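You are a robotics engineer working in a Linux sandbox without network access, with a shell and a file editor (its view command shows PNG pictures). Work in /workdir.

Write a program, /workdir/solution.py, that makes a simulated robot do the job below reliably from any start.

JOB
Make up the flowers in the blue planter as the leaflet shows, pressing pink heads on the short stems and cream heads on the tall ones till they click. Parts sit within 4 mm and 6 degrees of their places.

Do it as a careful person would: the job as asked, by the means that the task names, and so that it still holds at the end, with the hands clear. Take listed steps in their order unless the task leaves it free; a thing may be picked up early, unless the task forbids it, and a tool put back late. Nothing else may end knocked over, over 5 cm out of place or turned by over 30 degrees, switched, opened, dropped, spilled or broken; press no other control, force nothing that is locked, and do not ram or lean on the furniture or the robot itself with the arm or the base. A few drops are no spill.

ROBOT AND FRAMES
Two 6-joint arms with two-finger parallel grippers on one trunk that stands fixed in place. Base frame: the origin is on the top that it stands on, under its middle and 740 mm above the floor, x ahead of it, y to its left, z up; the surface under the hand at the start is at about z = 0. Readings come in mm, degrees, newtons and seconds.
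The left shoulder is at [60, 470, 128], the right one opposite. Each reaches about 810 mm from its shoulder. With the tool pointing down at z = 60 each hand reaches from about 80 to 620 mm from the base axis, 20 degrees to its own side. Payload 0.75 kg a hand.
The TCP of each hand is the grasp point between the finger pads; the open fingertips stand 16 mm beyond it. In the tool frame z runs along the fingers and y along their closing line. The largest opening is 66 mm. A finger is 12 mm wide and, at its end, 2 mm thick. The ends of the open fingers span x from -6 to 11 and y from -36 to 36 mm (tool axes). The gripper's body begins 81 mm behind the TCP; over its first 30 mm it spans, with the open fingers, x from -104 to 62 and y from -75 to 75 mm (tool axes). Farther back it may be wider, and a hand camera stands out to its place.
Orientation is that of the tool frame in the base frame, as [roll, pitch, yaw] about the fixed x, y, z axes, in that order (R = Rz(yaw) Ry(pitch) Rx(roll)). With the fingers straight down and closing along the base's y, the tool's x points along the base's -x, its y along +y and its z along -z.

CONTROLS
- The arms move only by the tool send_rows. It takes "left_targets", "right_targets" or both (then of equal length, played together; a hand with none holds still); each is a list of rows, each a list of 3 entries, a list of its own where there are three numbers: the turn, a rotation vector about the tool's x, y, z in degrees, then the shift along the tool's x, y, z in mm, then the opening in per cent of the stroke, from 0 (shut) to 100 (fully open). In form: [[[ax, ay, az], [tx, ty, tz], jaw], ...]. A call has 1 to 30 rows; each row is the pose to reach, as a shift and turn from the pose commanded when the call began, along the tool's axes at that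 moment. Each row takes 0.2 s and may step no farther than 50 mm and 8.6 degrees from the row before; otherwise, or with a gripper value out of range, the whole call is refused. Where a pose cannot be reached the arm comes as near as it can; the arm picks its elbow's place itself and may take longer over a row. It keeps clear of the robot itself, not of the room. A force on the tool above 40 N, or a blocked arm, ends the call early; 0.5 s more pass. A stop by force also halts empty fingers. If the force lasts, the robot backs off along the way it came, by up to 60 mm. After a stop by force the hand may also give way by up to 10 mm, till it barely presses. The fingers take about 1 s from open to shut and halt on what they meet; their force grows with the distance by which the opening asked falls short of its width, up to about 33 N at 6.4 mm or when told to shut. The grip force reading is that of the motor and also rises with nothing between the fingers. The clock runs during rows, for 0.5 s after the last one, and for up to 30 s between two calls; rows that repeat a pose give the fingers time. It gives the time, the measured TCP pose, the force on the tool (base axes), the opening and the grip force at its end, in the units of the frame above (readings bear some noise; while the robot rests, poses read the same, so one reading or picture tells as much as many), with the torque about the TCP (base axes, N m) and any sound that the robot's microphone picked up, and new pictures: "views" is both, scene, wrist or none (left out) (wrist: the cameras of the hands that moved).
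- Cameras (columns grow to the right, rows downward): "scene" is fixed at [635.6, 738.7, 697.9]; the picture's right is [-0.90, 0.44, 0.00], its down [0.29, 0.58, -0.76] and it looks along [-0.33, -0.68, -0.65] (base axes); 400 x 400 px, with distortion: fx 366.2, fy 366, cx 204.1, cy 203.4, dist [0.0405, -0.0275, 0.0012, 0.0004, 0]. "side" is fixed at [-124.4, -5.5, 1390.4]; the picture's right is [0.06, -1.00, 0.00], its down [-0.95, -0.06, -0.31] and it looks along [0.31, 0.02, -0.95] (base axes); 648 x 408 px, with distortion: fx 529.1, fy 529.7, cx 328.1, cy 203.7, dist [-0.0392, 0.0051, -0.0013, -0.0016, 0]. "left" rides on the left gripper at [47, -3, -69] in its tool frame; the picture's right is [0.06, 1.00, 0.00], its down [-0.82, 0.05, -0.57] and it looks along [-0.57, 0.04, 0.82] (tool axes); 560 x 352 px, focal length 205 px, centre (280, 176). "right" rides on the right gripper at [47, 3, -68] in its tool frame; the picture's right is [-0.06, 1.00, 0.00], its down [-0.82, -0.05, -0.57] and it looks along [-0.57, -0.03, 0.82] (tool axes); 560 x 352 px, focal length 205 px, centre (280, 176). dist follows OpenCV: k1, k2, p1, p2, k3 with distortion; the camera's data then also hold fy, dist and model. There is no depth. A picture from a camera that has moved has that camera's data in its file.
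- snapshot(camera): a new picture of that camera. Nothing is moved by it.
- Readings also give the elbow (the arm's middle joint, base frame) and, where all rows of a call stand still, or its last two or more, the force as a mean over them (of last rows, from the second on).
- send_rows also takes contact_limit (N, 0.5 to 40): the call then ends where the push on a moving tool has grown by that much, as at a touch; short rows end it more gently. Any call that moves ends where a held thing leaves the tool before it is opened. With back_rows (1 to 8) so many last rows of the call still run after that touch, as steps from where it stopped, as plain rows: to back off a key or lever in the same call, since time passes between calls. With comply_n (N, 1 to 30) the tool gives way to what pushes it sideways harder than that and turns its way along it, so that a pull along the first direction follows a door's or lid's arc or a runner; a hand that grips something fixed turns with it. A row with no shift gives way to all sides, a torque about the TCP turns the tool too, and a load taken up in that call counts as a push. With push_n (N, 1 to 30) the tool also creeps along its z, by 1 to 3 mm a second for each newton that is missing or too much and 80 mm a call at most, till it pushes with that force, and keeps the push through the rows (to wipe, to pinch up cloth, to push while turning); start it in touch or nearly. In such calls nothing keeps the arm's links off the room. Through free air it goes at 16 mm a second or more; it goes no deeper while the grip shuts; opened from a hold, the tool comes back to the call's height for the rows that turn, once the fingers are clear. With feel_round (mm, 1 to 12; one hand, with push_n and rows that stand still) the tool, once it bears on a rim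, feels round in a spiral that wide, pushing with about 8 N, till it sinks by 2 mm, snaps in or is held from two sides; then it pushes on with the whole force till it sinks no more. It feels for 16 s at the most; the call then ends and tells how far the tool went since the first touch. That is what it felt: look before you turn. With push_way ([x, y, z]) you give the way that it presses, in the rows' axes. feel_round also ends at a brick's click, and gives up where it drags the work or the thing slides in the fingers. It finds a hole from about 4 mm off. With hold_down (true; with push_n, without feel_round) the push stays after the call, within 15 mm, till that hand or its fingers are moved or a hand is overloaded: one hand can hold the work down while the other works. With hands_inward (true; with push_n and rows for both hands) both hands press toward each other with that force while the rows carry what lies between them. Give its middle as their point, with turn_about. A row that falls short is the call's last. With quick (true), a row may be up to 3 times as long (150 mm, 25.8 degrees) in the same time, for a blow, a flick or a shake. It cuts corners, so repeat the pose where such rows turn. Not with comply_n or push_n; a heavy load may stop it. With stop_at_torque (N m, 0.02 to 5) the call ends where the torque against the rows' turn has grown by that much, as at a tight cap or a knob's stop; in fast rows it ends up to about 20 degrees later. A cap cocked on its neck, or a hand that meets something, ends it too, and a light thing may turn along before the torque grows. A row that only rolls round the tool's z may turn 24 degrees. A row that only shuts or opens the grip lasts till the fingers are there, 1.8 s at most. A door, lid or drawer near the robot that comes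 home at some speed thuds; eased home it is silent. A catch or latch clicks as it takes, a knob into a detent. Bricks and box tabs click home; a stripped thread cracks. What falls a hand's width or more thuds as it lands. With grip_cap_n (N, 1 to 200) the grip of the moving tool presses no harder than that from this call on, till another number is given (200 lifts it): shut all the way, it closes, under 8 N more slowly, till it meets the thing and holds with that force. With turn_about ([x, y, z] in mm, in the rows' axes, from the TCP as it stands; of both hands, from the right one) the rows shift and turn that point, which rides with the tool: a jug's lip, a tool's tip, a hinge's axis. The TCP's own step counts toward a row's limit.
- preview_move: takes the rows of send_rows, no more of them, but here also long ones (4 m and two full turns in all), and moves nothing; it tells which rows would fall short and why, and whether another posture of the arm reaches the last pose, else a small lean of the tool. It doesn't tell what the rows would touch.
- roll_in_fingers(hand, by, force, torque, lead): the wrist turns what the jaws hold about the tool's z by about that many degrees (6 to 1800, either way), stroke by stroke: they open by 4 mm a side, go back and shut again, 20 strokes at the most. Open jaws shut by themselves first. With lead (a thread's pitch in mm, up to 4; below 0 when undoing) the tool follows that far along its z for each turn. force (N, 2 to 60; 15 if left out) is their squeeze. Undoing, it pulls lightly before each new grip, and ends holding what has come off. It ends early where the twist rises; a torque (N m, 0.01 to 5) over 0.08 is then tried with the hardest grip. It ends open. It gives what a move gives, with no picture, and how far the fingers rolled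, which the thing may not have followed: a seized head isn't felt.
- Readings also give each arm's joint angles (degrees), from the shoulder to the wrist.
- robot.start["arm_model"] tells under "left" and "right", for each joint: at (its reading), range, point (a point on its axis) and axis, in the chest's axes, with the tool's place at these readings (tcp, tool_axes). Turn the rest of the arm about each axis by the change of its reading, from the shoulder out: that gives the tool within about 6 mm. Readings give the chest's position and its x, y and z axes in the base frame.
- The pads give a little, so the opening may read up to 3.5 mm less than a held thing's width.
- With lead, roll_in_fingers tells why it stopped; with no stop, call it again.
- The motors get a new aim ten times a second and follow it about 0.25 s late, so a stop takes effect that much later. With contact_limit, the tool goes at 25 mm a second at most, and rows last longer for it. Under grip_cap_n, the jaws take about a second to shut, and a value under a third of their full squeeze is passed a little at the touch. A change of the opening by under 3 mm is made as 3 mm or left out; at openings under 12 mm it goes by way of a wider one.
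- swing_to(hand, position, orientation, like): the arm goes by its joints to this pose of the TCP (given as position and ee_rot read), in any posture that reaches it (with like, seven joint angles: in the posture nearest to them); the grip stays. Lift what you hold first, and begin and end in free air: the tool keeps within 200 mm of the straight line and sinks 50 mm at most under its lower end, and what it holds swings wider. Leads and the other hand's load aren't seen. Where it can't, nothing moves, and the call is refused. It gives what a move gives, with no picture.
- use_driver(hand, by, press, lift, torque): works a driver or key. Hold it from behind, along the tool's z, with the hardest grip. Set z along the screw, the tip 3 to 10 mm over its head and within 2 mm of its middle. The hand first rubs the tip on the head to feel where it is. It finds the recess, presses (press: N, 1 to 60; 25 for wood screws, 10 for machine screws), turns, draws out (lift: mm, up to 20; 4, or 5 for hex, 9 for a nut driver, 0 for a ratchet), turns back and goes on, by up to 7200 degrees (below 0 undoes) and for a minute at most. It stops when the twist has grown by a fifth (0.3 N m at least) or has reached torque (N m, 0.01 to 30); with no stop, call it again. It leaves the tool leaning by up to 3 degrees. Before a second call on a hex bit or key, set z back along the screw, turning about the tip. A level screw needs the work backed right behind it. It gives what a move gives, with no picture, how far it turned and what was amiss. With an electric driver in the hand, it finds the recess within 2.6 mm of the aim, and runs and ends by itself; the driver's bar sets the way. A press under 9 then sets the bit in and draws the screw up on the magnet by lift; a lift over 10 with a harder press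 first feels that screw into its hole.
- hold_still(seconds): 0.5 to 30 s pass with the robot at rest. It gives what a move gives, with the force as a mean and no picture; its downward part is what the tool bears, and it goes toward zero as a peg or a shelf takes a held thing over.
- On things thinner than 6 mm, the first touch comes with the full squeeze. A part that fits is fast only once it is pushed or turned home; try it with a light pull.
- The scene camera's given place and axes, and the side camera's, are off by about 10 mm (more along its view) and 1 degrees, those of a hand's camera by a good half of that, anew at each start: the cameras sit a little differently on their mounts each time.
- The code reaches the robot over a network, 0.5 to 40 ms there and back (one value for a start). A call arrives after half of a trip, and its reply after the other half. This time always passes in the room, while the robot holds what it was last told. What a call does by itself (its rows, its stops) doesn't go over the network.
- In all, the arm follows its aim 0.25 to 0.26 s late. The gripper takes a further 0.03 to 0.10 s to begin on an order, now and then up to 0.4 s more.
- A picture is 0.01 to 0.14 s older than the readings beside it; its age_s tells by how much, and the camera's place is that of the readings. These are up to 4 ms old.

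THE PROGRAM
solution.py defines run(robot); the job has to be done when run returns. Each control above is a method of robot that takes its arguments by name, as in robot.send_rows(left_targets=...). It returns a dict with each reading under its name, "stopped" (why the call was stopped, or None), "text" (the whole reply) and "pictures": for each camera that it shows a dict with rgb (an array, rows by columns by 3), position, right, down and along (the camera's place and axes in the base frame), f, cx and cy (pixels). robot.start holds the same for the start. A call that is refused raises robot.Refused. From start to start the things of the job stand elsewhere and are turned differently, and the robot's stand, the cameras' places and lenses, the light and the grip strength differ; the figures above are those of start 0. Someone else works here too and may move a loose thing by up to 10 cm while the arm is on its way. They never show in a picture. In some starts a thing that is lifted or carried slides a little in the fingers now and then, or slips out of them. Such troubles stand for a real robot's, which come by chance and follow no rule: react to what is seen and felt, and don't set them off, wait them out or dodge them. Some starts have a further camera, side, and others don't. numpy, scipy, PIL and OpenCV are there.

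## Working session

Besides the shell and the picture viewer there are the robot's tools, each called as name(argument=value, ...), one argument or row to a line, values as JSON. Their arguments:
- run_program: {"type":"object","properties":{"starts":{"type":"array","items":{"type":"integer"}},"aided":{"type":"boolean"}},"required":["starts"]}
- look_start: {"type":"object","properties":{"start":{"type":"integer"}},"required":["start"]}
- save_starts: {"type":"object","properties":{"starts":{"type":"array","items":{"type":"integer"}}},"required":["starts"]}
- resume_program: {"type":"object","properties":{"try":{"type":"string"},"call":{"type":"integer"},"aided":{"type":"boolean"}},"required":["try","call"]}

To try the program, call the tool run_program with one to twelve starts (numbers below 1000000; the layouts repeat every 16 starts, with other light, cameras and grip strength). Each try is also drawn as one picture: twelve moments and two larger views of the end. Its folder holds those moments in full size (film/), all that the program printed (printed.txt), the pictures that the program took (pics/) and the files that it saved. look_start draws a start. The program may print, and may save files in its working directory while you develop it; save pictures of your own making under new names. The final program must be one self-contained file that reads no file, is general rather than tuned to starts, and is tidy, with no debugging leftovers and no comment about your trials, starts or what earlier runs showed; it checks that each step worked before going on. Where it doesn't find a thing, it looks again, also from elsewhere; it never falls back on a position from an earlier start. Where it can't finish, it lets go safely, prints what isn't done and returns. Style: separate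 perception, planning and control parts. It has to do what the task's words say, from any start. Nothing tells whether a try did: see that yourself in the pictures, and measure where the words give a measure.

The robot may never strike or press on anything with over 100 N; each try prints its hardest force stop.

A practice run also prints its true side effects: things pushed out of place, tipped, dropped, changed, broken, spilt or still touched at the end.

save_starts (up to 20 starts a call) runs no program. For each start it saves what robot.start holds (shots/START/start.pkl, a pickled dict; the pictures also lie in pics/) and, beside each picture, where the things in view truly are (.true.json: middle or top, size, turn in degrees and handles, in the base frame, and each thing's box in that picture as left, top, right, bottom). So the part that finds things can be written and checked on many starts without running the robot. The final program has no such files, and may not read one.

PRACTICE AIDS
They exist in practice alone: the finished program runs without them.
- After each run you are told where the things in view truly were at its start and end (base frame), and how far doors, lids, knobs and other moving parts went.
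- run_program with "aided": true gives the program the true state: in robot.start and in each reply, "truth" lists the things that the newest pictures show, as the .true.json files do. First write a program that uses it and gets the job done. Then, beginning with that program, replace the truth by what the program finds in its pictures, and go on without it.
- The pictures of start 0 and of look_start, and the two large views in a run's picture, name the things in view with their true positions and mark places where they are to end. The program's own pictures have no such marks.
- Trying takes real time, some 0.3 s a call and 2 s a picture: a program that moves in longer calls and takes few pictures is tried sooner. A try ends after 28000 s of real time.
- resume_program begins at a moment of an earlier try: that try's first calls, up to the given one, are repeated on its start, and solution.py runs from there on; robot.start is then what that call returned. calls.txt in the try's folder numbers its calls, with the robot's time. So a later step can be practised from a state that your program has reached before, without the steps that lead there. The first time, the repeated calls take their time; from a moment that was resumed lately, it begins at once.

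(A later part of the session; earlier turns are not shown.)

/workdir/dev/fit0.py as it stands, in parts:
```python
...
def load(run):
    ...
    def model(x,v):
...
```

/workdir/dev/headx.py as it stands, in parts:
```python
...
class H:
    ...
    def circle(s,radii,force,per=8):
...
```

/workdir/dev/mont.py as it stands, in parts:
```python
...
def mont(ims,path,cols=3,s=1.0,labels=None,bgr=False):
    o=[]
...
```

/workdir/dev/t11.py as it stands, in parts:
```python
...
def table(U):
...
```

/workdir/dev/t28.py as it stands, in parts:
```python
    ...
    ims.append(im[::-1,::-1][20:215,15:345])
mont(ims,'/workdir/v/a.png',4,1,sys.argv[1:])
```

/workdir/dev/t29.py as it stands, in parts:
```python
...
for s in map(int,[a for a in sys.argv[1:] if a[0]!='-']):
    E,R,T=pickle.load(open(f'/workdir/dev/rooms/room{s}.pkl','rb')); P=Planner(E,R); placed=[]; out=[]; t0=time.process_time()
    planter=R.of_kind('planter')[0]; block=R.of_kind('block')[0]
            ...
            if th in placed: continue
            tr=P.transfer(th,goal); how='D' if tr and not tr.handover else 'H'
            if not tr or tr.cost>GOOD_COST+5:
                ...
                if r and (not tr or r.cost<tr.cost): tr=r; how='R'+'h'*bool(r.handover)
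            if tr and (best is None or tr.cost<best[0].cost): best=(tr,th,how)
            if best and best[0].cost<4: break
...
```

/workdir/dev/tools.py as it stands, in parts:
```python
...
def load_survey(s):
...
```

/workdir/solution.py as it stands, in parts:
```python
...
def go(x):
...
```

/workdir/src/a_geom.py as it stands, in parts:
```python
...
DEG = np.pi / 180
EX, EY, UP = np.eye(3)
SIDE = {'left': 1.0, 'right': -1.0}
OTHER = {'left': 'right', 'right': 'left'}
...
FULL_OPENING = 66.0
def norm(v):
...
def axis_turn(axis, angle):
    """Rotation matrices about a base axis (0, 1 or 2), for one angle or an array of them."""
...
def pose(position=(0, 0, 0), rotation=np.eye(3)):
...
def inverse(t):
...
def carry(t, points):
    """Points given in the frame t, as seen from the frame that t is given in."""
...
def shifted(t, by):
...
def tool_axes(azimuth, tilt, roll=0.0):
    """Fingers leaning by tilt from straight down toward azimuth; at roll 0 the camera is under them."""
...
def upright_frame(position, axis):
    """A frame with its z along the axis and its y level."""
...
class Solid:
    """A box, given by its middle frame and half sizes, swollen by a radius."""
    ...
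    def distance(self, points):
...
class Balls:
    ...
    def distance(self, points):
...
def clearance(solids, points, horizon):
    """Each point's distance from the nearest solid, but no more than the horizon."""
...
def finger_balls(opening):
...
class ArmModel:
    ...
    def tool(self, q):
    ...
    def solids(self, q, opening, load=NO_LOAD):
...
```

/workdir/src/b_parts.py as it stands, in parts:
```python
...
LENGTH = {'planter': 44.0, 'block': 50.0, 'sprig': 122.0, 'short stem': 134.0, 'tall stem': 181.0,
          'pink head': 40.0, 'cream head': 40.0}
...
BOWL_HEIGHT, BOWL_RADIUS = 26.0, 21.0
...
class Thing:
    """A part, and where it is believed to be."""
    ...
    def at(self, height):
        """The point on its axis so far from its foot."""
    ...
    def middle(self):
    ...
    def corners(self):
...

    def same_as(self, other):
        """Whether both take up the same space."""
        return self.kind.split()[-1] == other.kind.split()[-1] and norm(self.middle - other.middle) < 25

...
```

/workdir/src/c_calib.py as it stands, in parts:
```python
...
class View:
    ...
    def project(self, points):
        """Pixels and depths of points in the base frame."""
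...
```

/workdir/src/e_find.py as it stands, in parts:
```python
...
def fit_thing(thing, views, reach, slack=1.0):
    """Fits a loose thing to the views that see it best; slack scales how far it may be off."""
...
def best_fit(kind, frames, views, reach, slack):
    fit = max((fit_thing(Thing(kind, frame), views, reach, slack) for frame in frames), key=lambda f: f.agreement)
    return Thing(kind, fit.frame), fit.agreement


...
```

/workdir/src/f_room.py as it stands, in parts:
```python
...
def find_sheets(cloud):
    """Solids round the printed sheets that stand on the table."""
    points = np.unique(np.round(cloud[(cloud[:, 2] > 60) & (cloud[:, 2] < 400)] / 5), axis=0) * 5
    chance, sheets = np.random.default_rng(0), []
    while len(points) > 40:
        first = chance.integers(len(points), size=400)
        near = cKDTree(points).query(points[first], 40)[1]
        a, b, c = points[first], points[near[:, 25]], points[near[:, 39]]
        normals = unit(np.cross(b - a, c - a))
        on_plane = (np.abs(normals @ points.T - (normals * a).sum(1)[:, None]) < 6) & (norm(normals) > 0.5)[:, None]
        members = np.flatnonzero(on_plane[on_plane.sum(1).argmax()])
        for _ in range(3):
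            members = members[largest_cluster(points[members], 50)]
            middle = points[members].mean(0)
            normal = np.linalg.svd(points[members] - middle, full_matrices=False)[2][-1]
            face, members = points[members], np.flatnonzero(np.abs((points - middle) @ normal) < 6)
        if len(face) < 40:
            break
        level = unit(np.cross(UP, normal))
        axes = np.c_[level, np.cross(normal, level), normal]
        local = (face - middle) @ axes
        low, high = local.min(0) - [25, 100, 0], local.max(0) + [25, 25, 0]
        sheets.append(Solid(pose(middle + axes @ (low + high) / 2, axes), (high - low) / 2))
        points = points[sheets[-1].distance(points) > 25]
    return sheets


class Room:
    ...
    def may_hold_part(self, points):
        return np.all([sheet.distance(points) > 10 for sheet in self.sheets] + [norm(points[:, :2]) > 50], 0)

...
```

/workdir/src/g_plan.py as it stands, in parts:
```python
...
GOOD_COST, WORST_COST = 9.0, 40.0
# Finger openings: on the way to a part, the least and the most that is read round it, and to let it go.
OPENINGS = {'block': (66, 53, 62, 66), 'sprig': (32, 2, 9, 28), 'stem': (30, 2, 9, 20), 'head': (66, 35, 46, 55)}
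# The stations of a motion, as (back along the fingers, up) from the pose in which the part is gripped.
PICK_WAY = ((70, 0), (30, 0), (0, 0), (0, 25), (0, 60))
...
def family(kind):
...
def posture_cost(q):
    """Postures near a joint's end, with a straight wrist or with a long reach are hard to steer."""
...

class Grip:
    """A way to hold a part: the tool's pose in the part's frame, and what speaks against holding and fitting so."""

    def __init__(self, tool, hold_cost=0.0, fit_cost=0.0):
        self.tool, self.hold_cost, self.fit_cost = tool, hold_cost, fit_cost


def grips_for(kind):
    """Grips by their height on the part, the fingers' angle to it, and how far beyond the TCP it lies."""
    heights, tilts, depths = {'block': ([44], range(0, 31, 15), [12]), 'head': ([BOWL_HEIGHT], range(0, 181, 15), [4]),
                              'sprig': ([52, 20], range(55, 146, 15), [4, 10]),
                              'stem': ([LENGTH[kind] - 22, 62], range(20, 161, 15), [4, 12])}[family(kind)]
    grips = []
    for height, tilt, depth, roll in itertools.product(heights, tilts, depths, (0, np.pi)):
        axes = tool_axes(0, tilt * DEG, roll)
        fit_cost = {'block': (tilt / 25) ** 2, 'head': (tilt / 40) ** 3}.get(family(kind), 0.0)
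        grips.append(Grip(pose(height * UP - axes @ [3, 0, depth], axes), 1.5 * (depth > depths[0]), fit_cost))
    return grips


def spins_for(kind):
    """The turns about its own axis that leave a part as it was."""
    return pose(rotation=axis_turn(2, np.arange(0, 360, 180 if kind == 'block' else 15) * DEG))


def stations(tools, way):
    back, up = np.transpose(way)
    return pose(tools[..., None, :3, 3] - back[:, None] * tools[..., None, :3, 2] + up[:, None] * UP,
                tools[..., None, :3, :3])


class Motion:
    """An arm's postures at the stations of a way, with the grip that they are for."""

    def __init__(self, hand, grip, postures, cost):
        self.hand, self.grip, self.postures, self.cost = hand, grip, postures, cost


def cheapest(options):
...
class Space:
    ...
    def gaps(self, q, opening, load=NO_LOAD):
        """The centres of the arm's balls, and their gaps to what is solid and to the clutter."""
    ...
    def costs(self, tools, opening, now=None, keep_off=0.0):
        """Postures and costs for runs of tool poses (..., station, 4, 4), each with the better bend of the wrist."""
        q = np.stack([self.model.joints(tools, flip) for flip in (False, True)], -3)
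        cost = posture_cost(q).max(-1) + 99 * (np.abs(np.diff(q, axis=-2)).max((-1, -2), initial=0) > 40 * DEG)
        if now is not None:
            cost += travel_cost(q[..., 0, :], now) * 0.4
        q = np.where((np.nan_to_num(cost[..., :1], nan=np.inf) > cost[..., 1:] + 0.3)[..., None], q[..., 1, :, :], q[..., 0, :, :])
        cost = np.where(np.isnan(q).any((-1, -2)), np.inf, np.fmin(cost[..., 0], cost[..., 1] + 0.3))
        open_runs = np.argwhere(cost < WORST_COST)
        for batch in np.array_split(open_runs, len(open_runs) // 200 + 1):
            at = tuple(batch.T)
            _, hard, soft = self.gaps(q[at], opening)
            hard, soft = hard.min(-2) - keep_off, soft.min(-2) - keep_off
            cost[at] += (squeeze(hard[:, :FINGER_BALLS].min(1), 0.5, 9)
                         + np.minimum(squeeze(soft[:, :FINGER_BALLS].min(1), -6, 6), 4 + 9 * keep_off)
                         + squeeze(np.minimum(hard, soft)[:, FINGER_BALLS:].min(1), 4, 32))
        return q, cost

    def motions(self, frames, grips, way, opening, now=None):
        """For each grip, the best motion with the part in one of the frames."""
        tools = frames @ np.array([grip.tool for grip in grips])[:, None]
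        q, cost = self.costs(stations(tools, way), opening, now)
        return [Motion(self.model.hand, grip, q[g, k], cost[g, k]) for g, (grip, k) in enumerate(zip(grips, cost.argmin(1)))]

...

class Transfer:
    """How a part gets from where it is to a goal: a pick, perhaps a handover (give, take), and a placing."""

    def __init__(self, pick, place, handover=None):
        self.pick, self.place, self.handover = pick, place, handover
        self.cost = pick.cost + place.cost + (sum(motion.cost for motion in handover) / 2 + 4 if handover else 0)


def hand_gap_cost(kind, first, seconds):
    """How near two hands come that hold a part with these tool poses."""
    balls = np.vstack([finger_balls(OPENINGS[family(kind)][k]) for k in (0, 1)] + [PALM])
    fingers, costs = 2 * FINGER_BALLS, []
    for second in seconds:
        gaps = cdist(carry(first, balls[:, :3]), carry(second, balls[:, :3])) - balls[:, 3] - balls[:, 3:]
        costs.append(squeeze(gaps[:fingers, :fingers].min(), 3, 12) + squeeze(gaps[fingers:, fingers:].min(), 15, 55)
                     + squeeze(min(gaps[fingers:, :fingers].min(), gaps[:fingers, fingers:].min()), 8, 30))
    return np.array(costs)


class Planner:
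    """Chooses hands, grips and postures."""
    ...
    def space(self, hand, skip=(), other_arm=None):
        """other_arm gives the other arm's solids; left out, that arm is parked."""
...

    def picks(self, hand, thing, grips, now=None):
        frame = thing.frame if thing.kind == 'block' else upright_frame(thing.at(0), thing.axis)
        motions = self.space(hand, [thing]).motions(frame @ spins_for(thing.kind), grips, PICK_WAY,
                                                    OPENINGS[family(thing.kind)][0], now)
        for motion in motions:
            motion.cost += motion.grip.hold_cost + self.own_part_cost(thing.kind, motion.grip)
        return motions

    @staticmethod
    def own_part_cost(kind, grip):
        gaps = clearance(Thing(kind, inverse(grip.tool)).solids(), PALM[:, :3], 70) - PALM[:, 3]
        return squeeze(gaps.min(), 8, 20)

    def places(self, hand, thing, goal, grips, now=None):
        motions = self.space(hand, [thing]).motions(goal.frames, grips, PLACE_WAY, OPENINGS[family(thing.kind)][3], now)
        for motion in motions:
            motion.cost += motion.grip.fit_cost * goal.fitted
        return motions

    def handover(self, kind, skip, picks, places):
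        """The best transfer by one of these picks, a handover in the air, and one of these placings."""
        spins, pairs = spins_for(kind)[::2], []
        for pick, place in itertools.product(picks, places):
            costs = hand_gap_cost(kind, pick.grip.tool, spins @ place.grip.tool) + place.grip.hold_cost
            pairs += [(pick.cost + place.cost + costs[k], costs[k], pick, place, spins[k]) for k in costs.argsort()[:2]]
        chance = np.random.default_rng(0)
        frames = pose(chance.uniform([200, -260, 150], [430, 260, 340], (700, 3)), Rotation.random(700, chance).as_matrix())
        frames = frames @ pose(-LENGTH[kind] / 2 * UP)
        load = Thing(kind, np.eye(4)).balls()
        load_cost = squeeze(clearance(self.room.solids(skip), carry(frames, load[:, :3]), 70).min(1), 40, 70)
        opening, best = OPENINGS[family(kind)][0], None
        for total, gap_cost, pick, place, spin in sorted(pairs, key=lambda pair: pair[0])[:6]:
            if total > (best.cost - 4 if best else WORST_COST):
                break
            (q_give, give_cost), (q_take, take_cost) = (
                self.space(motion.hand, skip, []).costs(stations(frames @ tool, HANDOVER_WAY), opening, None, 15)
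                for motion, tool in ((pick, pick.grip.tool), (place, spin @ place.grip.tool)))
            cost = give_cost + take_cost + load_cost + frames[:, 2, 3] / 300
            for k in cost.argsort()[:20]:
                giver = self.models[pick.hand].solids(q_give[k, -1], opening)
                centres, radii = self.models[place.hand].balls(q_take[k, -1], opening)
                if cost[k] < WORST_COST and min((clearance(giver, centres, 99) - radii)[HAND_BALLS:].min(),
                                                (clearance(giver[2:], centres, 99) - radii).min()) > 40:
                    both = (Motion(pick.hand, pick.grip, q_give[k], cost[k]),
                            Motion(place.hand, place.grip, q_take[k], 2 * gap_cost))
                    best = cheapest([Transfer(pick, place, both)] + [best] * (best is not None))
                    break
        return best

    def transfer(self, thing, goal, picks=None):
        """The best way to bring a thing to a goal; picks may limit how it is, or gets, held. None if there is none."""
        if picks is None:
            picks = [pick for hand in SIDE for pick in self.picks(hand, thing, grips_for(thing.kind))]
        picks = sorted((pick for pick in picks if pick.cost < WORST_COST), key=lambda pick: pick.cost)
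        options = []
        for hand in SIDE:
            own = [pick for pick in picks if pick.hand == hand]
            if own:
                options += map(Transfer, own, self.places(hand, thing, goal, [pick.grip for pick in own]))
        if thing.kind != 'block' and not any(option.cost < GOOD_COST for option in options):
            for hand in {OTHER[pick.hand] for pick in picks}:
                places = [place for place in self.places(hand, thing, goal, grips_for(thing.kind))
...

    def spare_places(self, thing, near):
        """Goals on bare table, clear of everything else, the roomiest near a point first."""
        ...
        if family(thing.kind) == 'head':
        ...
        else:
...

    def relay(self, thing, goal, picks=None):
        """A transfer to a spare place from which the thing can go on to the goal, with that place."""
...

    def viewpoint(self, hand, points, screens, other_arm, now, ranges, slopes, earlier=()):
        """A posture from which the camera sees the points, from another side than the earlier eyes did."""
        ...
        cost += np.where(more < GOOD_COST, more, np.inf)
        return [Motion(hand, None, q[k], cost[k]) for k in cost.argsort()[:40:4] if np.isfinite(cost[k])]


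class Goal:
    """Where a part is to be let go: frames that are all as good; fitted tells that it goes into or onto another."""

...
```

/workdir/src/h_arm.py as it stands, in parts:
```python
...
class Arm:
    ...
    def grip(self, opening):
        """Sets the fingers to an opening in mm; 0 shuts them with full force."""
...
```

```bash
cd /workdir && python - <<'EOF'
s=open('src/g_plan.py').read()
s=s.replace("fit_cost = {'block': (tilt / 25) ** 2, 'head': (tilt / 40) ** 3}.get(family(kind), 0.0)","fit_cost = {'block': (tilt / 25) ** 2, 'head': (tilt / 40) ** 3}.get(family(kind), (tilt / 85) ** 2)")
open('src/g_plan.py','w').write(s)
EOF
cd dev; export OMP_NUM_THREADS=1; (timeout 560 python t29.py 1 2 3 4 5 6 7 8 > /tmp/a.txt 2>&1 &  timeout 560 python t29.py 9 10 11 12 13 14 15 >/tmp/b.txt 2>&1; wait); cat /tmp/a.txt /tmp/b.txt
```

```text
1 bl:l2 sp:r1 sp:r3 sp:l9 sp:rR33 sh:r1 sh:r1 sh:r1 pi:l0 pi:l0 pi:l1 ta:r1 ta:r1 ta:r1 ta:r3 cr:l1 cr:l1 cr:l0 cr:l1 t 22
2 bl:l2 sp:r1 sp:r2 sp:rH6 sp:rH7 sh:r0 sh:r1 sh:r1 pi:l1 pi:l1 pi:l1 ta:r0 ta:r0 ta:r1 ta:r1 cr:r3 cr:l1 cr:l0 cr:l0 t 15
3 bl:l3 sp:r1 sp:r1 sp:rH7 sp:rR12 sh:r0 sh:r1 sh:r1 pi:l1 pi:l1 pi:l2 ta:r0 ta:r1 ta:r1 ta:r1 cr:l1 cr:l1 cr:l1 cr:l6 t 27
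4 bl:l1 sp:l2 sp:l1 sp:rH9 sp:l24 sh:l1 sh:l1 sh:l1 pi:l1 pi:l0 pi:l1 ta:r1 ta:l1 ta:l1 ta:l1 cr:l1 cr:l0 cr:l0 cr:l0 t 37
5 bl:l1 sp:l1 sp:r2 sp:r3 sp:rH5 sh:r1 sh:l1 sh:l1 pi:l1 pi:l0 pi:l1 ta:l1 ta:r3 ta:l1 ta:l2 cr:l0 cr:l1 cr:l0 cr:l1 t 13
6 bl:l1 sp:r3 sp:r4 sp:l4 sp:rH7 sh:r0 sh:r1 sh:r1 pi:l1 pi:l1 pi:l1 ta:r1 ta:r1 ta:r1 ta:r1 cr:l1 cr:l0 cr:l4 cr:lH17 t 23
7 bl:l2 sp:r1 sp:l2 sp:r2 sp:rR21 sh:r1 sh:r1 sh:r1 pi:l1 pi:l0 pi:l1 ta:r1 ta:r1 ta:r1 ta:r2 cr:l2 cr:l1 cr:l0 cr:l1 t 24
8 bl:l2 sp:l2 sp:r3 sp:r4 sp:r8 sh:r0 sh:r1 sh:r1 pi:l1 pi:l0 pi:l1 ta:r0 ta:r1 ta:r1 ta:r1 cr:l1 cr:r2 cr:l0 cr:l1 t 8
9 bl:l2 sp:l2 sp:r3 sp:r3 sp:rH7 sh:r1 sh:r1 sh:l1 pi:l1 pi:l1 pi:l1 ta:r1 ta:r1 ta:r1 ta:r3 cr:l1 cr:l1 cr:l0 cr:l0 t 8
10 bl:l2 sp:r1 sp:r2 sp:r2 sp:rH7 sh:r0 sh:r0 sh:r1 pi:l1 pi:l0 pi:l1 ta:r0 ta:r0 ta:r1 ta:r1 cr:l2 cr:l1 cr:l1 cr:l0 t 13
11 bl:r3 sp:l3 sp:l1 sp:r3 sp:rH7 sh:r0 sh:r1 sh:r1 pi:l1 pi:l1 pi:l1 ta:r0 ta:r1 ta:r1 ta:r1 cr:l1 cr:l1 cr:l0 cr:l1 t 10
   fail sprig [227.67 -25.18  47.55] [ 0.76 -0.1  -0.64]
   fail cream head [436.15  77.19  21.11] [ 0.47 -0.83 -0.31]
12 bl:r33 sp:r1 sp:l2 sp:r2 sp:FAIL sh:r0 sh:r0 sh:r1 pi:r1 pi:l1 pi:l5 ta:r0 ta:r0 ta:r0 ta:r1 cr:l2 cr:l1 cr:l0 cr:FAIL t 20
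13 bl:l1 sp:l1 sp:l1 sp:r3 sp:r5 sh:r1 sh:r1 sh:r1 pi:l0 pi:l0 pi:l0 ta:r1 ta:r1 ta:r1 ta:r2 cr:l1 cr:l0 cr:l0 cr:l1 t 7
   fail cream head [242.44 299.89  18.4 ] [-0.91  0.01 -0.4 ]
14 bl:l2 sp:r1 sp:l2 sp:rH5 sp:rH6 sh:r1 sh:r1 sh:r1 pi:l1 pi:l0 pi:l1 ta:r1 ta:r1 ta:r1 ta:l2 cr:l1 cr:l1 cr:l0 cr:FAIL t 25
15 bl:r3 sp:r2 sp:r1 sp:rH7 sp:rH10 sh:r0 sh:r0 sh:r0 pi:r2 pi:r2 pi:l1 ta:r0 ta:r0 ta:r1 ta:r0 cr:l5 cr:l3 cr:l2 cr:l38 t 14
```

```bash
cd /workdir/dev && cat > t30.py <<'EOF'
from tools import *
ims=[]
for s,p in eval(sys.argv[1]):
    E,R,T=pickle.load(open(f'/workdir/dev/rooms/room{s}.pkl','rb')); P=Planner(E,R)
    th=min(R.things,key=lambda a:norm(a.middle[:2]-p))
    ms=sorted([m for h in SIDE for m in P.picks(h,th,grips_for(th.kind))],key=lambda m:m.cost)
    print(s,th.kind,th.at(0).round(),th.axis)
    for m in ms[:3]:
        if not np.isfinite(m.cost): break
        sp=P.space(m.hand,[th]); c,hard,soft=sp.gaps(m.postures,OPENINGS[family(th.kind)][0]); g=[]
        for nm,sl in (('fing',np.s_[:FINGER_BALLS]),('body',np.s_[FINGER_BALLS:])):
            k=np.unravel_index(hard[:,sl].argmin(),hard[:,sl].shape); pt=c[:,sl][k]
            names=['trunk']*4+['sheet']*len(R.sheets)+['unk']+[a.kind for a in R.things if a is not th for _ in a.solids()]
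            d=[x.distance(pt[None])[0] for x in R.solids([th])]; who=names[np.argmin(d)] if min(d)<pt[2] else 'table'
            g.append(f'{nm} {hard[:,sl].min():.1f} {who} st{k[0]} soft {soft[:,sl].min():.1f}')
        print('   ',m.hand,round(m.cost,1),'a',round(np.degrees(np.arccos(-m.grip.tool[2,2]))),'s',carry(m.grip.tool,[3,0,4])[2].round(),'post',posture_cost(m.postures).max().round(1),g)
    if '-p' in sys.argv:
        V=load_survey(s)[1]
        ok=[v for v in V if (np.abs(v.project(th.middle)[0]-[280,150])<[240,120]).all() and v.project(th.middle)[1]>0]
        for v in sorted(ok,key=lambda v:norm(v.eye-th.middle))[:3:2]:
            c=v.project(th.middle); r=max(12,int(130*v.focal/c[1])); im=cv2.getRectSubPix(v.rgb,(2*r,2*r),c[0].astype(float).tolist())
            im=cv2.resize(np.clip(im*(170/v.model.table_colour),0,255).astype(np.uint8),(290,290),interpolation=cv2.INTER_CUBIC)
            for z,col in((0,(255,0,0)),(LENGTH[th.kind],(0,0,255))): cv2.circle(im,((v.project(th.at(z))[0]-c[0])*145/r+145).astype(int),2,col,-1)
            cv2.putText(im,str(s),(3,14),0,.5,(255,255,0)); ims.append(im)
if ims: mont(ims,'/workdir/v/a.png',4)
EOF
OMP_NUM_THREADS=1 python t30.py "[(0,(550,-172)),(1,(733,-204)),(4,(540,-20)),(7,(530,-150)),(12,(227,-25)),(12,(436,77)),(14,(242,300)),(15,(665,380))]" -p
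```

```text
0 sprig [ 553. -232.   37.] [-0.05  0.99 -0.09]
    right 20.8 a 100 s 20.0 post 0.7 ['fing 12.5 tall stem st0 soft 31.2', 'body -3.8 tall stem st1 soft 42.0']
    right 22.5 a 115 s 52.0 post 0.7 ['fing 10.1 sheet st2 soft 27.8', 'body -4.6 tall stem st4 soft 42.0']
    right 23.1 a 100 s 19.0 post 0.7 ['fing 11.2 tall stem st0 soft 33.1', 'body -4.2 tall stem st1 soft 42.0']
1 sprig [ 769. -235.    5.] [-0.84  0.46  0.28]
    right 28.2 a 70 s 54.0 post 3.3 ['fing 3.7 table st2 soft -16.7', 'body -3.2 tall stem st2 soft -1.5']
    right 82.0 a 55 s 55.0 post 1.2 ['fing 3.2 table st2 soft -15.5', 'body -26.6 tall stem st2 soft -3.8']
    right 85.3 a 55 s 55.0 post 1.2 ['fing 3.2 table st2 soft -15.2', 'body -28.0 tall stem st2 soft -4.6']
4 sprig [619. -10.  35.] [-0.99  0.   -0.13]
    left 26.7 a 70 s 54.0 post 1.2 ['fing 0.6 sheet st2 soft 1.1', 'body -4.5 block st1 soft 17.4']
    right 53.7 a 55 s 23.0 post 1.6 ['fing 3.8 sprig st2 soft 15.9', 'body -16.5 tall stem st2 soft -12.5']
    right 54.3 a 70 s 54.0 post 0.9 ['fing 1.6 sprig st1 soft 2.4', 'body -16.6 sprig st2 soft -15.4']
7 sprig [ 499. -105.   36.] [ 0.32 -0.94 -0.13]
    right 16.7 a 70 s 52.0 post 0.9 ['fing 8.4 tall stem st4 soft 2.4', 'body -1.9 tall stem st0 soft 42.0']
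    right 17.6 a 55 s 55.0 post 0.9 ['fing 12.3 tall stem st4 soft 4.6', 'body -1.7 tall stem st1 soft 33.6']
    right 19.1 a 70 s 54.0 post 0.9 ['fing 8.5 tall stem st4 soft 4.5', 'body -2.4 tall stem st0 soft 42.0']
12 sprig [181. -19.  87.] [ 0.76 -0.1  -0.64]
    right 0.2 a 100 s 20.0 post 0.2 ['fing 26.2 planter st2 soft 73.8', 'body 41.0 short stem st0 soft 42.0']
    right 0.2 a 145 s 20.0 post 0.2 ['fing 17.6 planter st2 soft 73.8', 'body 41.0 trunk st0 soft 42.0']
    right 0.3 a 115 s 20.0 post 0.3 ['fing 27.6 planter st2 soft 73.8', 'body 41.0 tall stem st0 soft 42.0']
12 cream head [427.  94.  27.] [ 0.47 -0.83 -0.31]
    left 66.8 a 105 s 26.0 post 1.3 ['fing -7.5 sheet st2 soft -4.2', 'body 23.2 sheet st2 soft 42.0']
    left 67.8 a 120 s 26.0 post 0.7 ['fing -7.7 sheet st2 soft -2.0', 'body 23.7 block st2 soft 42.0']
    left 69.7 a 105 s 26.0 post 1.1 ['fing -7.8 sheet st2 soft -4.7', 'body 21.2 sheet st2 soft 42.0']
14 cream head [261. 300.  26.] [-0.91  0.01 -0.4 ]
    left 32.9 a 120 s 26.0 post 0.0 ['fing -3.5 table st2 soft -0.0', 'body 41.0 planter st0 soft 37.9']
    left 34.2 a 105 s 26.0 post 0.0 ['fing -3.7 table st2 soft 7.0', 'body 41.0 planter st0 soft 42.0']
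    left 35.6 a 105 s 26.0 post 0.0 ['fing -3.7 table st2 soft 12.8', 'body 8.4 trunk st0 soft 42.0']
15 cream head [655. 383.   7.] [0.38 0.84 0.38]
    left 31.3 a 75 s 26.0 post 1.1 ['fing -3.0 table st2 soft 21.6', 'body 8.5 unk st2 soft 42.0']
    left 33.0 a 75 s 26.0 post 1.1 ['fing -3.0 table st2 soft 26.5', 'body 3.5 unk st2 soft 42.0']
    left 34.1 a 90 s 26.0 post 1.0 ['fing -3.5 table st2 soft 20.4', 'body 13.8 sheet st0 soft 35.7']
```

View /workdir/v/a.png

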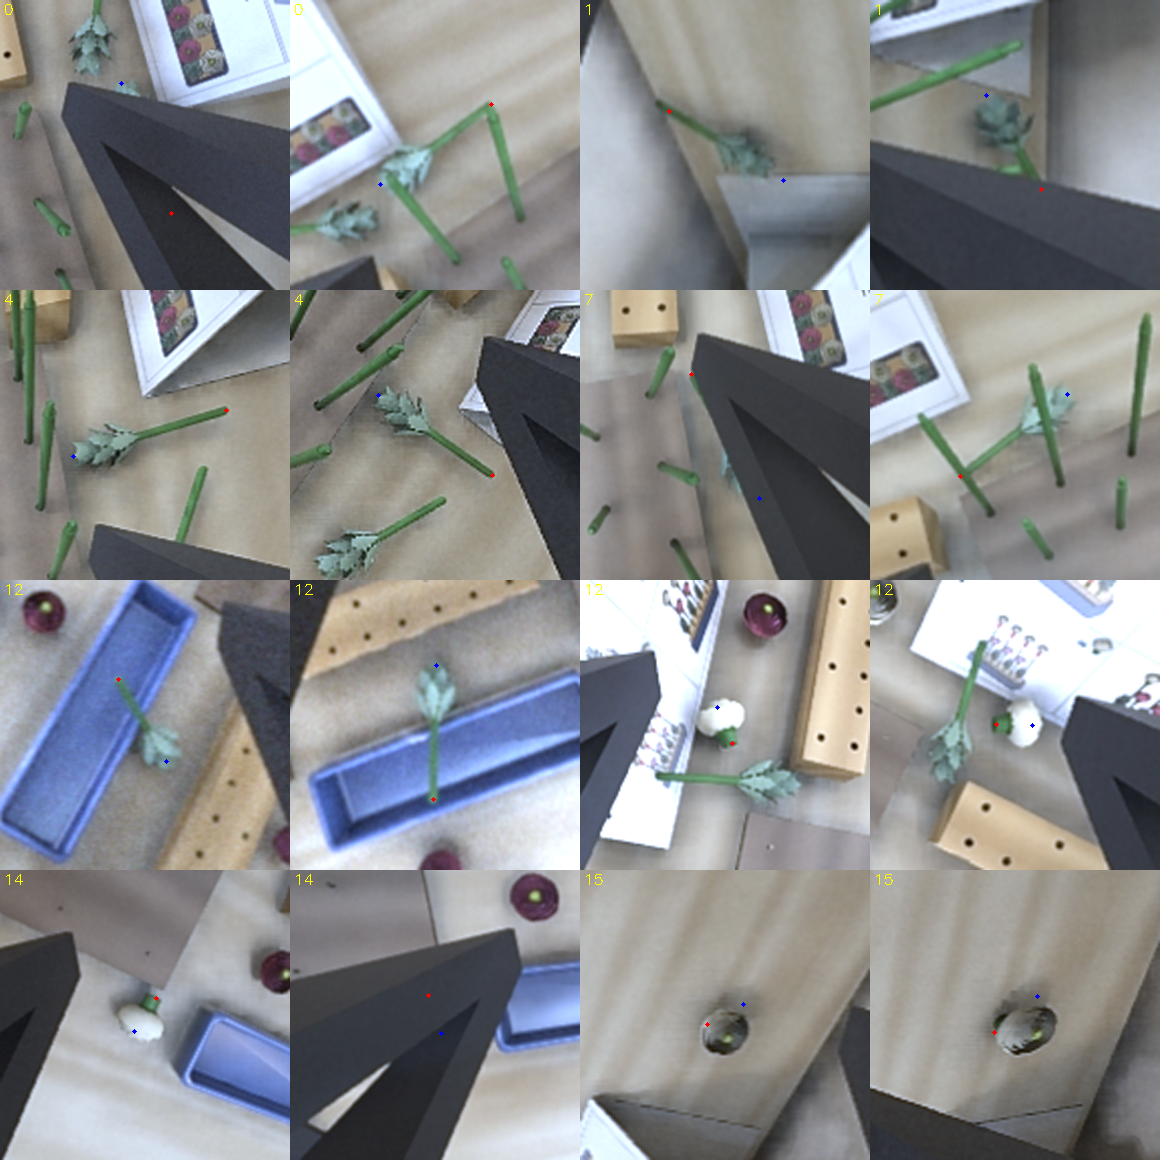

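```bash
cd /workdir && python - <<'EOF'
s=open('src/g_plan.py').read()
a=s.index('class Grip:'); b=s.index('def stations')
s=s[:a]+'''class Grip:
    """A way to hold a part: the tool's pose in the part's frame, and what speaks against holding and fitting so."""

    def __init__(self, tool, hold_cost=0.0, fit_cost=0.0):
        self.tool, self.hold_cost, self.fit_cost = tool, hold_cost, fit_cost


def grips_for(kind, fine=False):
    """Grips by their height on the part, the fingers' angle to it, and how far beyond the TCP it lies."""
    heights, tilts, depths = {'block': ([44], (0, 30), [12]), 'head': ([BOWL_HEIGHT], (0, 180), [4, 10]),
                              'sprig': ([52, 44, 36, 28, 20, 12] if fine else [52, 20], (55, 145), [4, 10]),
                              'stem': ([LENGTH[kind] - 22, 62], (20, 160), [4, 12])}[family(kind)]
    grips = []
    for height, tilt, depth, roll in itertools.product(heights, range(tilts[0], tilts[1] + 1, 10 if fine else 15),
                                                       depths, (0, np.pi)):
        axes = tool_axes(0, tilt * DEG, roll)
        fit_cost = {'block': (tilt / 25) ** 2, 'head': (tilt / 40) ** 3}.get(family(kind), (tilt / 85) ** 2)
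        grips.append(Grip(pose(height * UP - axes @ [3, 0, depth], axes), 1.5 * (depth > depths[0]), fit_cost))
    return grips


def spins_for(kind, step=15):
    """The turns about its own axis that leave a part as it was."""
    return pose(rotation=axis_turn(2, np.arange(0, 360, 180 if kind == 'block' else step) * DEG))


'''+s[b:]
s=s.replace('''# Finger openings: on the way to a part, the least and the most that is read round it, and to let it go.
OPENINGS = {'block': (66, 53, 62, 66), 'sprig': (32, 2, 9, 28), 'stem': (30, 2, 9, 20), 'head': (66, 35, 46, 55)}
''','''# Finger openings on the way to a part (usual, and where room is tight), and the range that is read round it.
OPENING = {'block': (66, 66), 'sprig': (32, 22), 'stem': (30, 20), 'head': (64, 52)}
HELD_WIDTH = {'block': (53, 62), 'sprig': (2, 9), 'stem': (2, 9), 'head': (35, 46)}
''')
s=s.replace('''    def __init__(self, hand, grip, postures, cost):
        self.hand, self.grip, self.postures, self.cost = hand, grip, postures, cost
''','''    def __init__(self, hand, grip, opening, postures, cost):
        self.hand, self.grip, self.opening, self.postures, self.cost = hand, grip, opening, postures, cost
''')
s=s.replace('''        return [Motion(self.model.hand, grip, q[g, k], cost[g, k]) for g, (grip, k) in enumerate(zip(grips, cost.argmin(1)))]''','''        return [Motion(self.model.hand, grips[g], opening, q[g, k], cost[g, k]) for g, k in enumerate(cost.argmin(1))]''')
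s=s.replace('''        open_runs = np.argwhere(cost < WORST_COST)
''','''        fingertips = carry(tools, [[3, y * opening / 2, 14] for y in (-1, 1)])
        palm_ends = carry(tools, [[0, -60, -90], [0, 60, -90], [-92, 3, -120], [50, 0, -84]])
        cost[(fingertips[..., 2].min((-1, -2)) < -3) | (palm_ends[..., 2].min((-1, -2)) < 8)] = np.inf
        open_runs = np.argwhere(cost < WORST_COST)
''')
s=s.replace("[finger_balls(OPENINGS[family(kind)][k]) for k in (0, 1)]","[finger_balls(OPENING[family(kind)][0]), finger_balls(HELD_WIDTH[family(kind)][0])]")
a=s.index('    def picks(self'); b=s.index('    @staticmethod')
s=s[:a]+'''    def picks(self, hand, thing, grips, fine=False, now=None):
        frame = thing.frame if thing.kind == 'block' else upright_frame(thing.at(0), thing.axis)
        motions = self.space(hand, [thing]).motions(frame @ spins_for(thing.kind, 7.5 if fine else 15), grips, PICK_WAY,
                                                    OPENING[family(thing.kind)][fine], now)
        for motion in motions:
            motion.cost += motion.grip.hold_cost + self.own_part_cost(thing.kind, motion.grip) + fine
        return motions

    def all_picks(self, thing):
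        """Both hands' ways to pick a thing up; they are sought more finely where none is good."""
        picks = []
        for fine in (False, True):
            if not any(pick.cost < GOOD_COST / 2 for pick in picks):
                picks += [pick for hand in SIDE for pick in self.picks(hand, thing, grips_for(thing.kind, fine), fine)]
        return [pick for pick in picks if pick.cost < WORST_COST]

'''+s[b:]
s=s.replace("OPENINGS[family(thing.kind)][3], now)","OPENING[family(thing.kind)][1], now)")
s=s.replace("opening, best = OPENINGS[family(kind)][0], None","opening, best = OPENING[family(kind)][0], None")
s=s.replace('''(Motion(pick.hand, pick.grip, q_give[k], cost[k]),
                            Motion(place.hand, place.grip, q_take[k], 2 * gap_cost))''','''(Motion(pick.hand, pick.grip, opening, q_give[k], cost[k]),
                            Motion(place.hand, place.grip, opening, q_take[k], 2 * gap_cost))''')
s=s.replace("Motion(hand, None, q[k], cost[k])","Motion(hand, None, FULL_OPENING, q[k], cost[k])")
a=s.index('    def transfer(self'); b=s.index('    def spare_places')
s=s[:a]+'''    def transfer(self, thing, goal, picks):
        """The best way to bring a thing to a goal by one of the picks; None if there is none."""
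        picks = sorted(picks, key=lambda pick: pick.cost)
        options = []
        for hand in SIDE:
            own = [pick for pick in picks if pick.hand == hand]
            if own:
                places = self.places(hand, thing, goal, [pick.grip for pick in own])
                options += [Transfer(goal, pick, place) for pick, place in zip(own, places)]
        if thing.kind != 'block' and not any(option.cost < picks[0].cost + 6 for option in options):
            for hand in sorted({OTHER[pick.hand] for pick in picks}):
                places = [place for place in self.places(hand, thing, goal, grips_for(thing.kind))
                          if place.cost < WORST_COST and self.own_part_cost(thing.kind, place.grip) < 2]
                options.append(self.handover(thing, goal, [pick for pick in picks if pick.hand != hand][:24],
                                             sorted(places, key=lambda place: place.cost + place.grip.hold_cost)[:8]))
        return cheapest(option for option in options if option and option.cost < WORST_COST)

'''+s[b:]
s=s.replace('''    def handover(self, kind, skip, picks, places):''','''    def handover(self, thing, goal, picks, places):''')
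s=s.replace("        spins, pairs = spins_for(kind)[::2], []\n","        kind, skip, spins, pairs = thing.kind, [thing], spins_for(thing.kind, 30), []\n")
s=s.replace("Transfer(pick, place, both)","Transfer(goal, pick, place, both)")
s=s.replace('''    def __init__(self, pick, place, handover=None):
        self.pick, self.place, self.handover = pick, place, handover
''','''    def __init__(self, goal, pick, place, handover=None):
        self.goal, self.pick, self.place, self.handover = goal, pick, place, handover
''')
a=s.index('    def relay(self'); b=s.index('    def viewpoint')
s=s[:a]+'''    def relay(self, thing, goal, picks):
        """A transfer to a spare place from which the thing can go on to the goal, if one is given."""
        best, was = None, thing.frame
        for spare in itertools.islice(self.spare_places(thing, np.array([300.0, 0])), 5):
            first = self.transfer(thing, spare, picks)
            thing.frame = spare.frames[0]
            second = first and goal and self.transfer(thing, goal, self.all_picks(thing))
            thing.frame = was
            if first and (second or not goal):
                first.cost += (second.cost if second else 0) + 5
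                best = cheapest([first] + [best] * (best is not None))
                if best.cost < cheapest(picks).cost + 12:
                    break
        return best

    def best_transfer(self, thing, goal, picks):
        """Straight to the goal where that goes well, else by way of a spare place."""
        best = self.transfer(thing, goal, picks) if goal and picks else None
        if picks and (best is None or best.cost > cheapest(picks).cost + 12):
            best = cheapest(option for option in (best, self.relay(thing, goal, picks)) if option)
        return best

'''+s[b:]
a=s.index('class Goal:')
goal=s[a:]; s=s[:a].rstrip()+'\n'
s=s.replace('class Transfer:',goal+'\n\nclass Transfer:')
open('src/g_plan.py','w').write(s)

s=open('src/f_room.py').read()
s=s.replace('''        sheets.append(Solid(pose(middle + axes @ (low + high) / 2, axes), (high - low) / 2))
        points = points[sheets[-1].distance(points) > 25]
''','''        front = pose(middle + axes @ (low + high) / 2, axes)
        ridge = pose(middle + high[1] * axes[:, 1] + (low + high)[0] / 2 * level)
        back = ridge @ pose(rotation=axis_turn(2, np.pi)) @ inverse(ridge) @ front
        sheets += [Solid(frame, (high - low) / 2) for frame in (front, back)]
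        points = points[clearance(sheets, points, 30) > 25]
''').replace('"""Solids round the printed sheets that stand on the table."""','"""Solids for the printed sheets that stand on the table, each folded like a tent."""')
s=s.replace("local.min(0) - [25, 100, 0], local.max(0) + [25, 25, 0]","local.min(0) * [1, 1, 0.5] - [20, 100, 0], local.max(0) * [1, 1, 0.5] + [20, 20, 0]")
s=s.replace("np.all([sheet.distance(points) > 10 for sheet in self.sheets] + [norm(points[:, :2]) > 50], 0)","(clearance(self.sheets, points, 20) > 12) & (norm(points[:, :2]) > 50)")
open('src/f_room.py','w').write(s)

s=open('src/e_find.py').read()
s=s.replace('''    fit = max((fit_thing(Thing(kind, frame), views, reach, slack) for frame in frames), key=lambda f: f.agreement)
    return Thing(kind, fit.frame), fit.agreement
''','''    fit = max((fit_thing(Thing(kind, frame), views, reach, slack) for frame in frames), key=lambda f: f.agreement)
    return Thing(kind, fit.frame).settled(), fit.agreement
''')
open('src/e_find.py','w').write(s)
s=open('src/b_parts.py').read()
s=s.replace('''    def same_as(self''','''    def settled(self):
        """Puts right what can't be: a head at rest that leans a little, a part that reaches into the table."""
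        if 'head' in self.kind and abs(self.axis[2]) > 0.96:
            axis = UP * np.sign(self.axis[2])
            self.frame = upright_frame(self.at(BOWL_HEIGHT) - BOWL_HEIGHT * axis, axis)
        self.frame = shifted(self.frame, max(0, -self.corners[:, 2].min()) * UP)
        return self

    def same_as(self''')
open('src/b_parts.py','w').write(s)
s=open('dev/t29.py').read()
a=s.index("            tr=P.transfer(th,goal)"); b=s.index("            if tr and (best")
s=s[:a]+"            tr=P.best_transfer(th,goal,P.all_picks(th)); how=tr and ('D' if tr.goal is goal else 'R')+'H'*bool(tr.handover)\n"+s[b:]
open('dev/t29.py','w').write(s)
s=open('dev/t30.py').read()
s=s.replace("[m for h in SIDE for m in P.picks(h,th,grips_for(th.kind))]","P.all_picks(th)").replace("OPENINGS[family(th.kind)][0]","m.opening").replace("ms[:3]","ms[:2]")
open('dev/t30.py','w').write(s)
EOF
cd dev; export OMP_NUM_THREADS=1; python t28.py 0 1 2 3 4 5 6 7 > /tmp/a.txt & cd /workdir/dev && python t28.py 8 9 10 11 12 13 14 15 >/tmp/b.txt; wait; cat /tmp/a.txt /tmp/b.txt | cut -d' ' -f1,4- | grep -v "1, 1, 4, 3, 4, 3, 4"; time python t30.py "[(0,(550,-172)),(1,(733,-204)),(4,(540,-20)),(7,(530,-150)),(12,(436,77)),(14,(242,300)),(15,(665,380))]"
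```

```text
0 sprig [ 553. -232.   37.] [-0.05  0.99 -0.09]
    right 6.7 a 95 s 51.0 post 1.0 ['fing 21.4 sheet st2 soft 31.2', 'body 3.5 unk st1 soft 42.0']
    right 6.7 a 85 s 37.0 post 1.1 ['fing 25.8 table st2 soft 44.0', 'body 3.5 unk st1 soft 42.0']
1 sprig [ 769. -235.    5.] [-0.84  0.46  0.28]
    right 28.2 a 70 s 54.0 post 3.3 ['fing 3.7 table st2 soft -16.7', 'body -3.2 tall stem st2 soft -1.5']
    right 38.8 a 65 s 47.0 post 2.9 ['fing 4.9 table st2 soft -15.0', 'body -7.6 tall stem st2 soft -3.8']
4 sprig [619. -10.  35.] [-0.99  0.   -0.13]
    left 24.0 a 75 s 44.0 post 2.9 ['fing 1.1 sheet st2 soft 6.3', 'body -3.1 tall stem st2 soft 27.3']
    right 24.3 a 75 s 52.0 post 1.0 ['fing 7.3 sprig st2 soft 27.1', 'body -4.8 tall stem st3 soft 20.4']
7 sprig [ 499. -105.   36.] [ 0.32 -0.94 -0.13]
    right 3.7 a 65 s 52.0 post 1.2 ['fing 15.0 table st2 soft 8.6', 'body 7.3 tall stem st4 soft 42.0']
    right 3.9 a 65 s 52.0 post 1.2 ['fing 15.0 table st2 soft 8.3', 'body 5.9 tall stem st2 soft 42.0']
12 cream head [427.  94.  28.] [ 0.47 -0.83 -0.31]
    left 5.2 a 120 s 23.0 post 0.7 ['fing 0.7 sheet st2 soft 4.4', 'body 29.2 block st2 soft 42.0']
    left 5.4 a 110 s 24.0 post 0.9 ['fing 1.1 block st2 soft 5.7', 'body 21.0 block st2 soft 42.0']
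14 cream head [261. 300.  30.] [-0.91  0.01 -0.4 ]
    left 1.8 a 105 s 24.0 post 0.0 ['fing 6.1 table st2 soft 14.8', 'body 41.0 planter st0 soft 42.0']
    left 1.8 a 120 s 23.0 post 0.0 ['fing 6.3 table st2 soft 4.7', 'body 41.0 planter st0 soft 42.0']
15 cream head [655. 383.  11.] [0.38 0.84 0.38]
    left 3.1 a 90 s 26.0 post 0.9 ['fing 6.2 table st2 soft 24.7', 'body 18.5 unk st2 soft 42.0']
    left 3.2 a 90 s 26.0 post 1.0 ['fing 0.9 table st2 soft 22.4', 'body 18.5 unk st2 soft 39.1']
real	0m6.528s
user	0m6.224s
sys	0m0.247s
```

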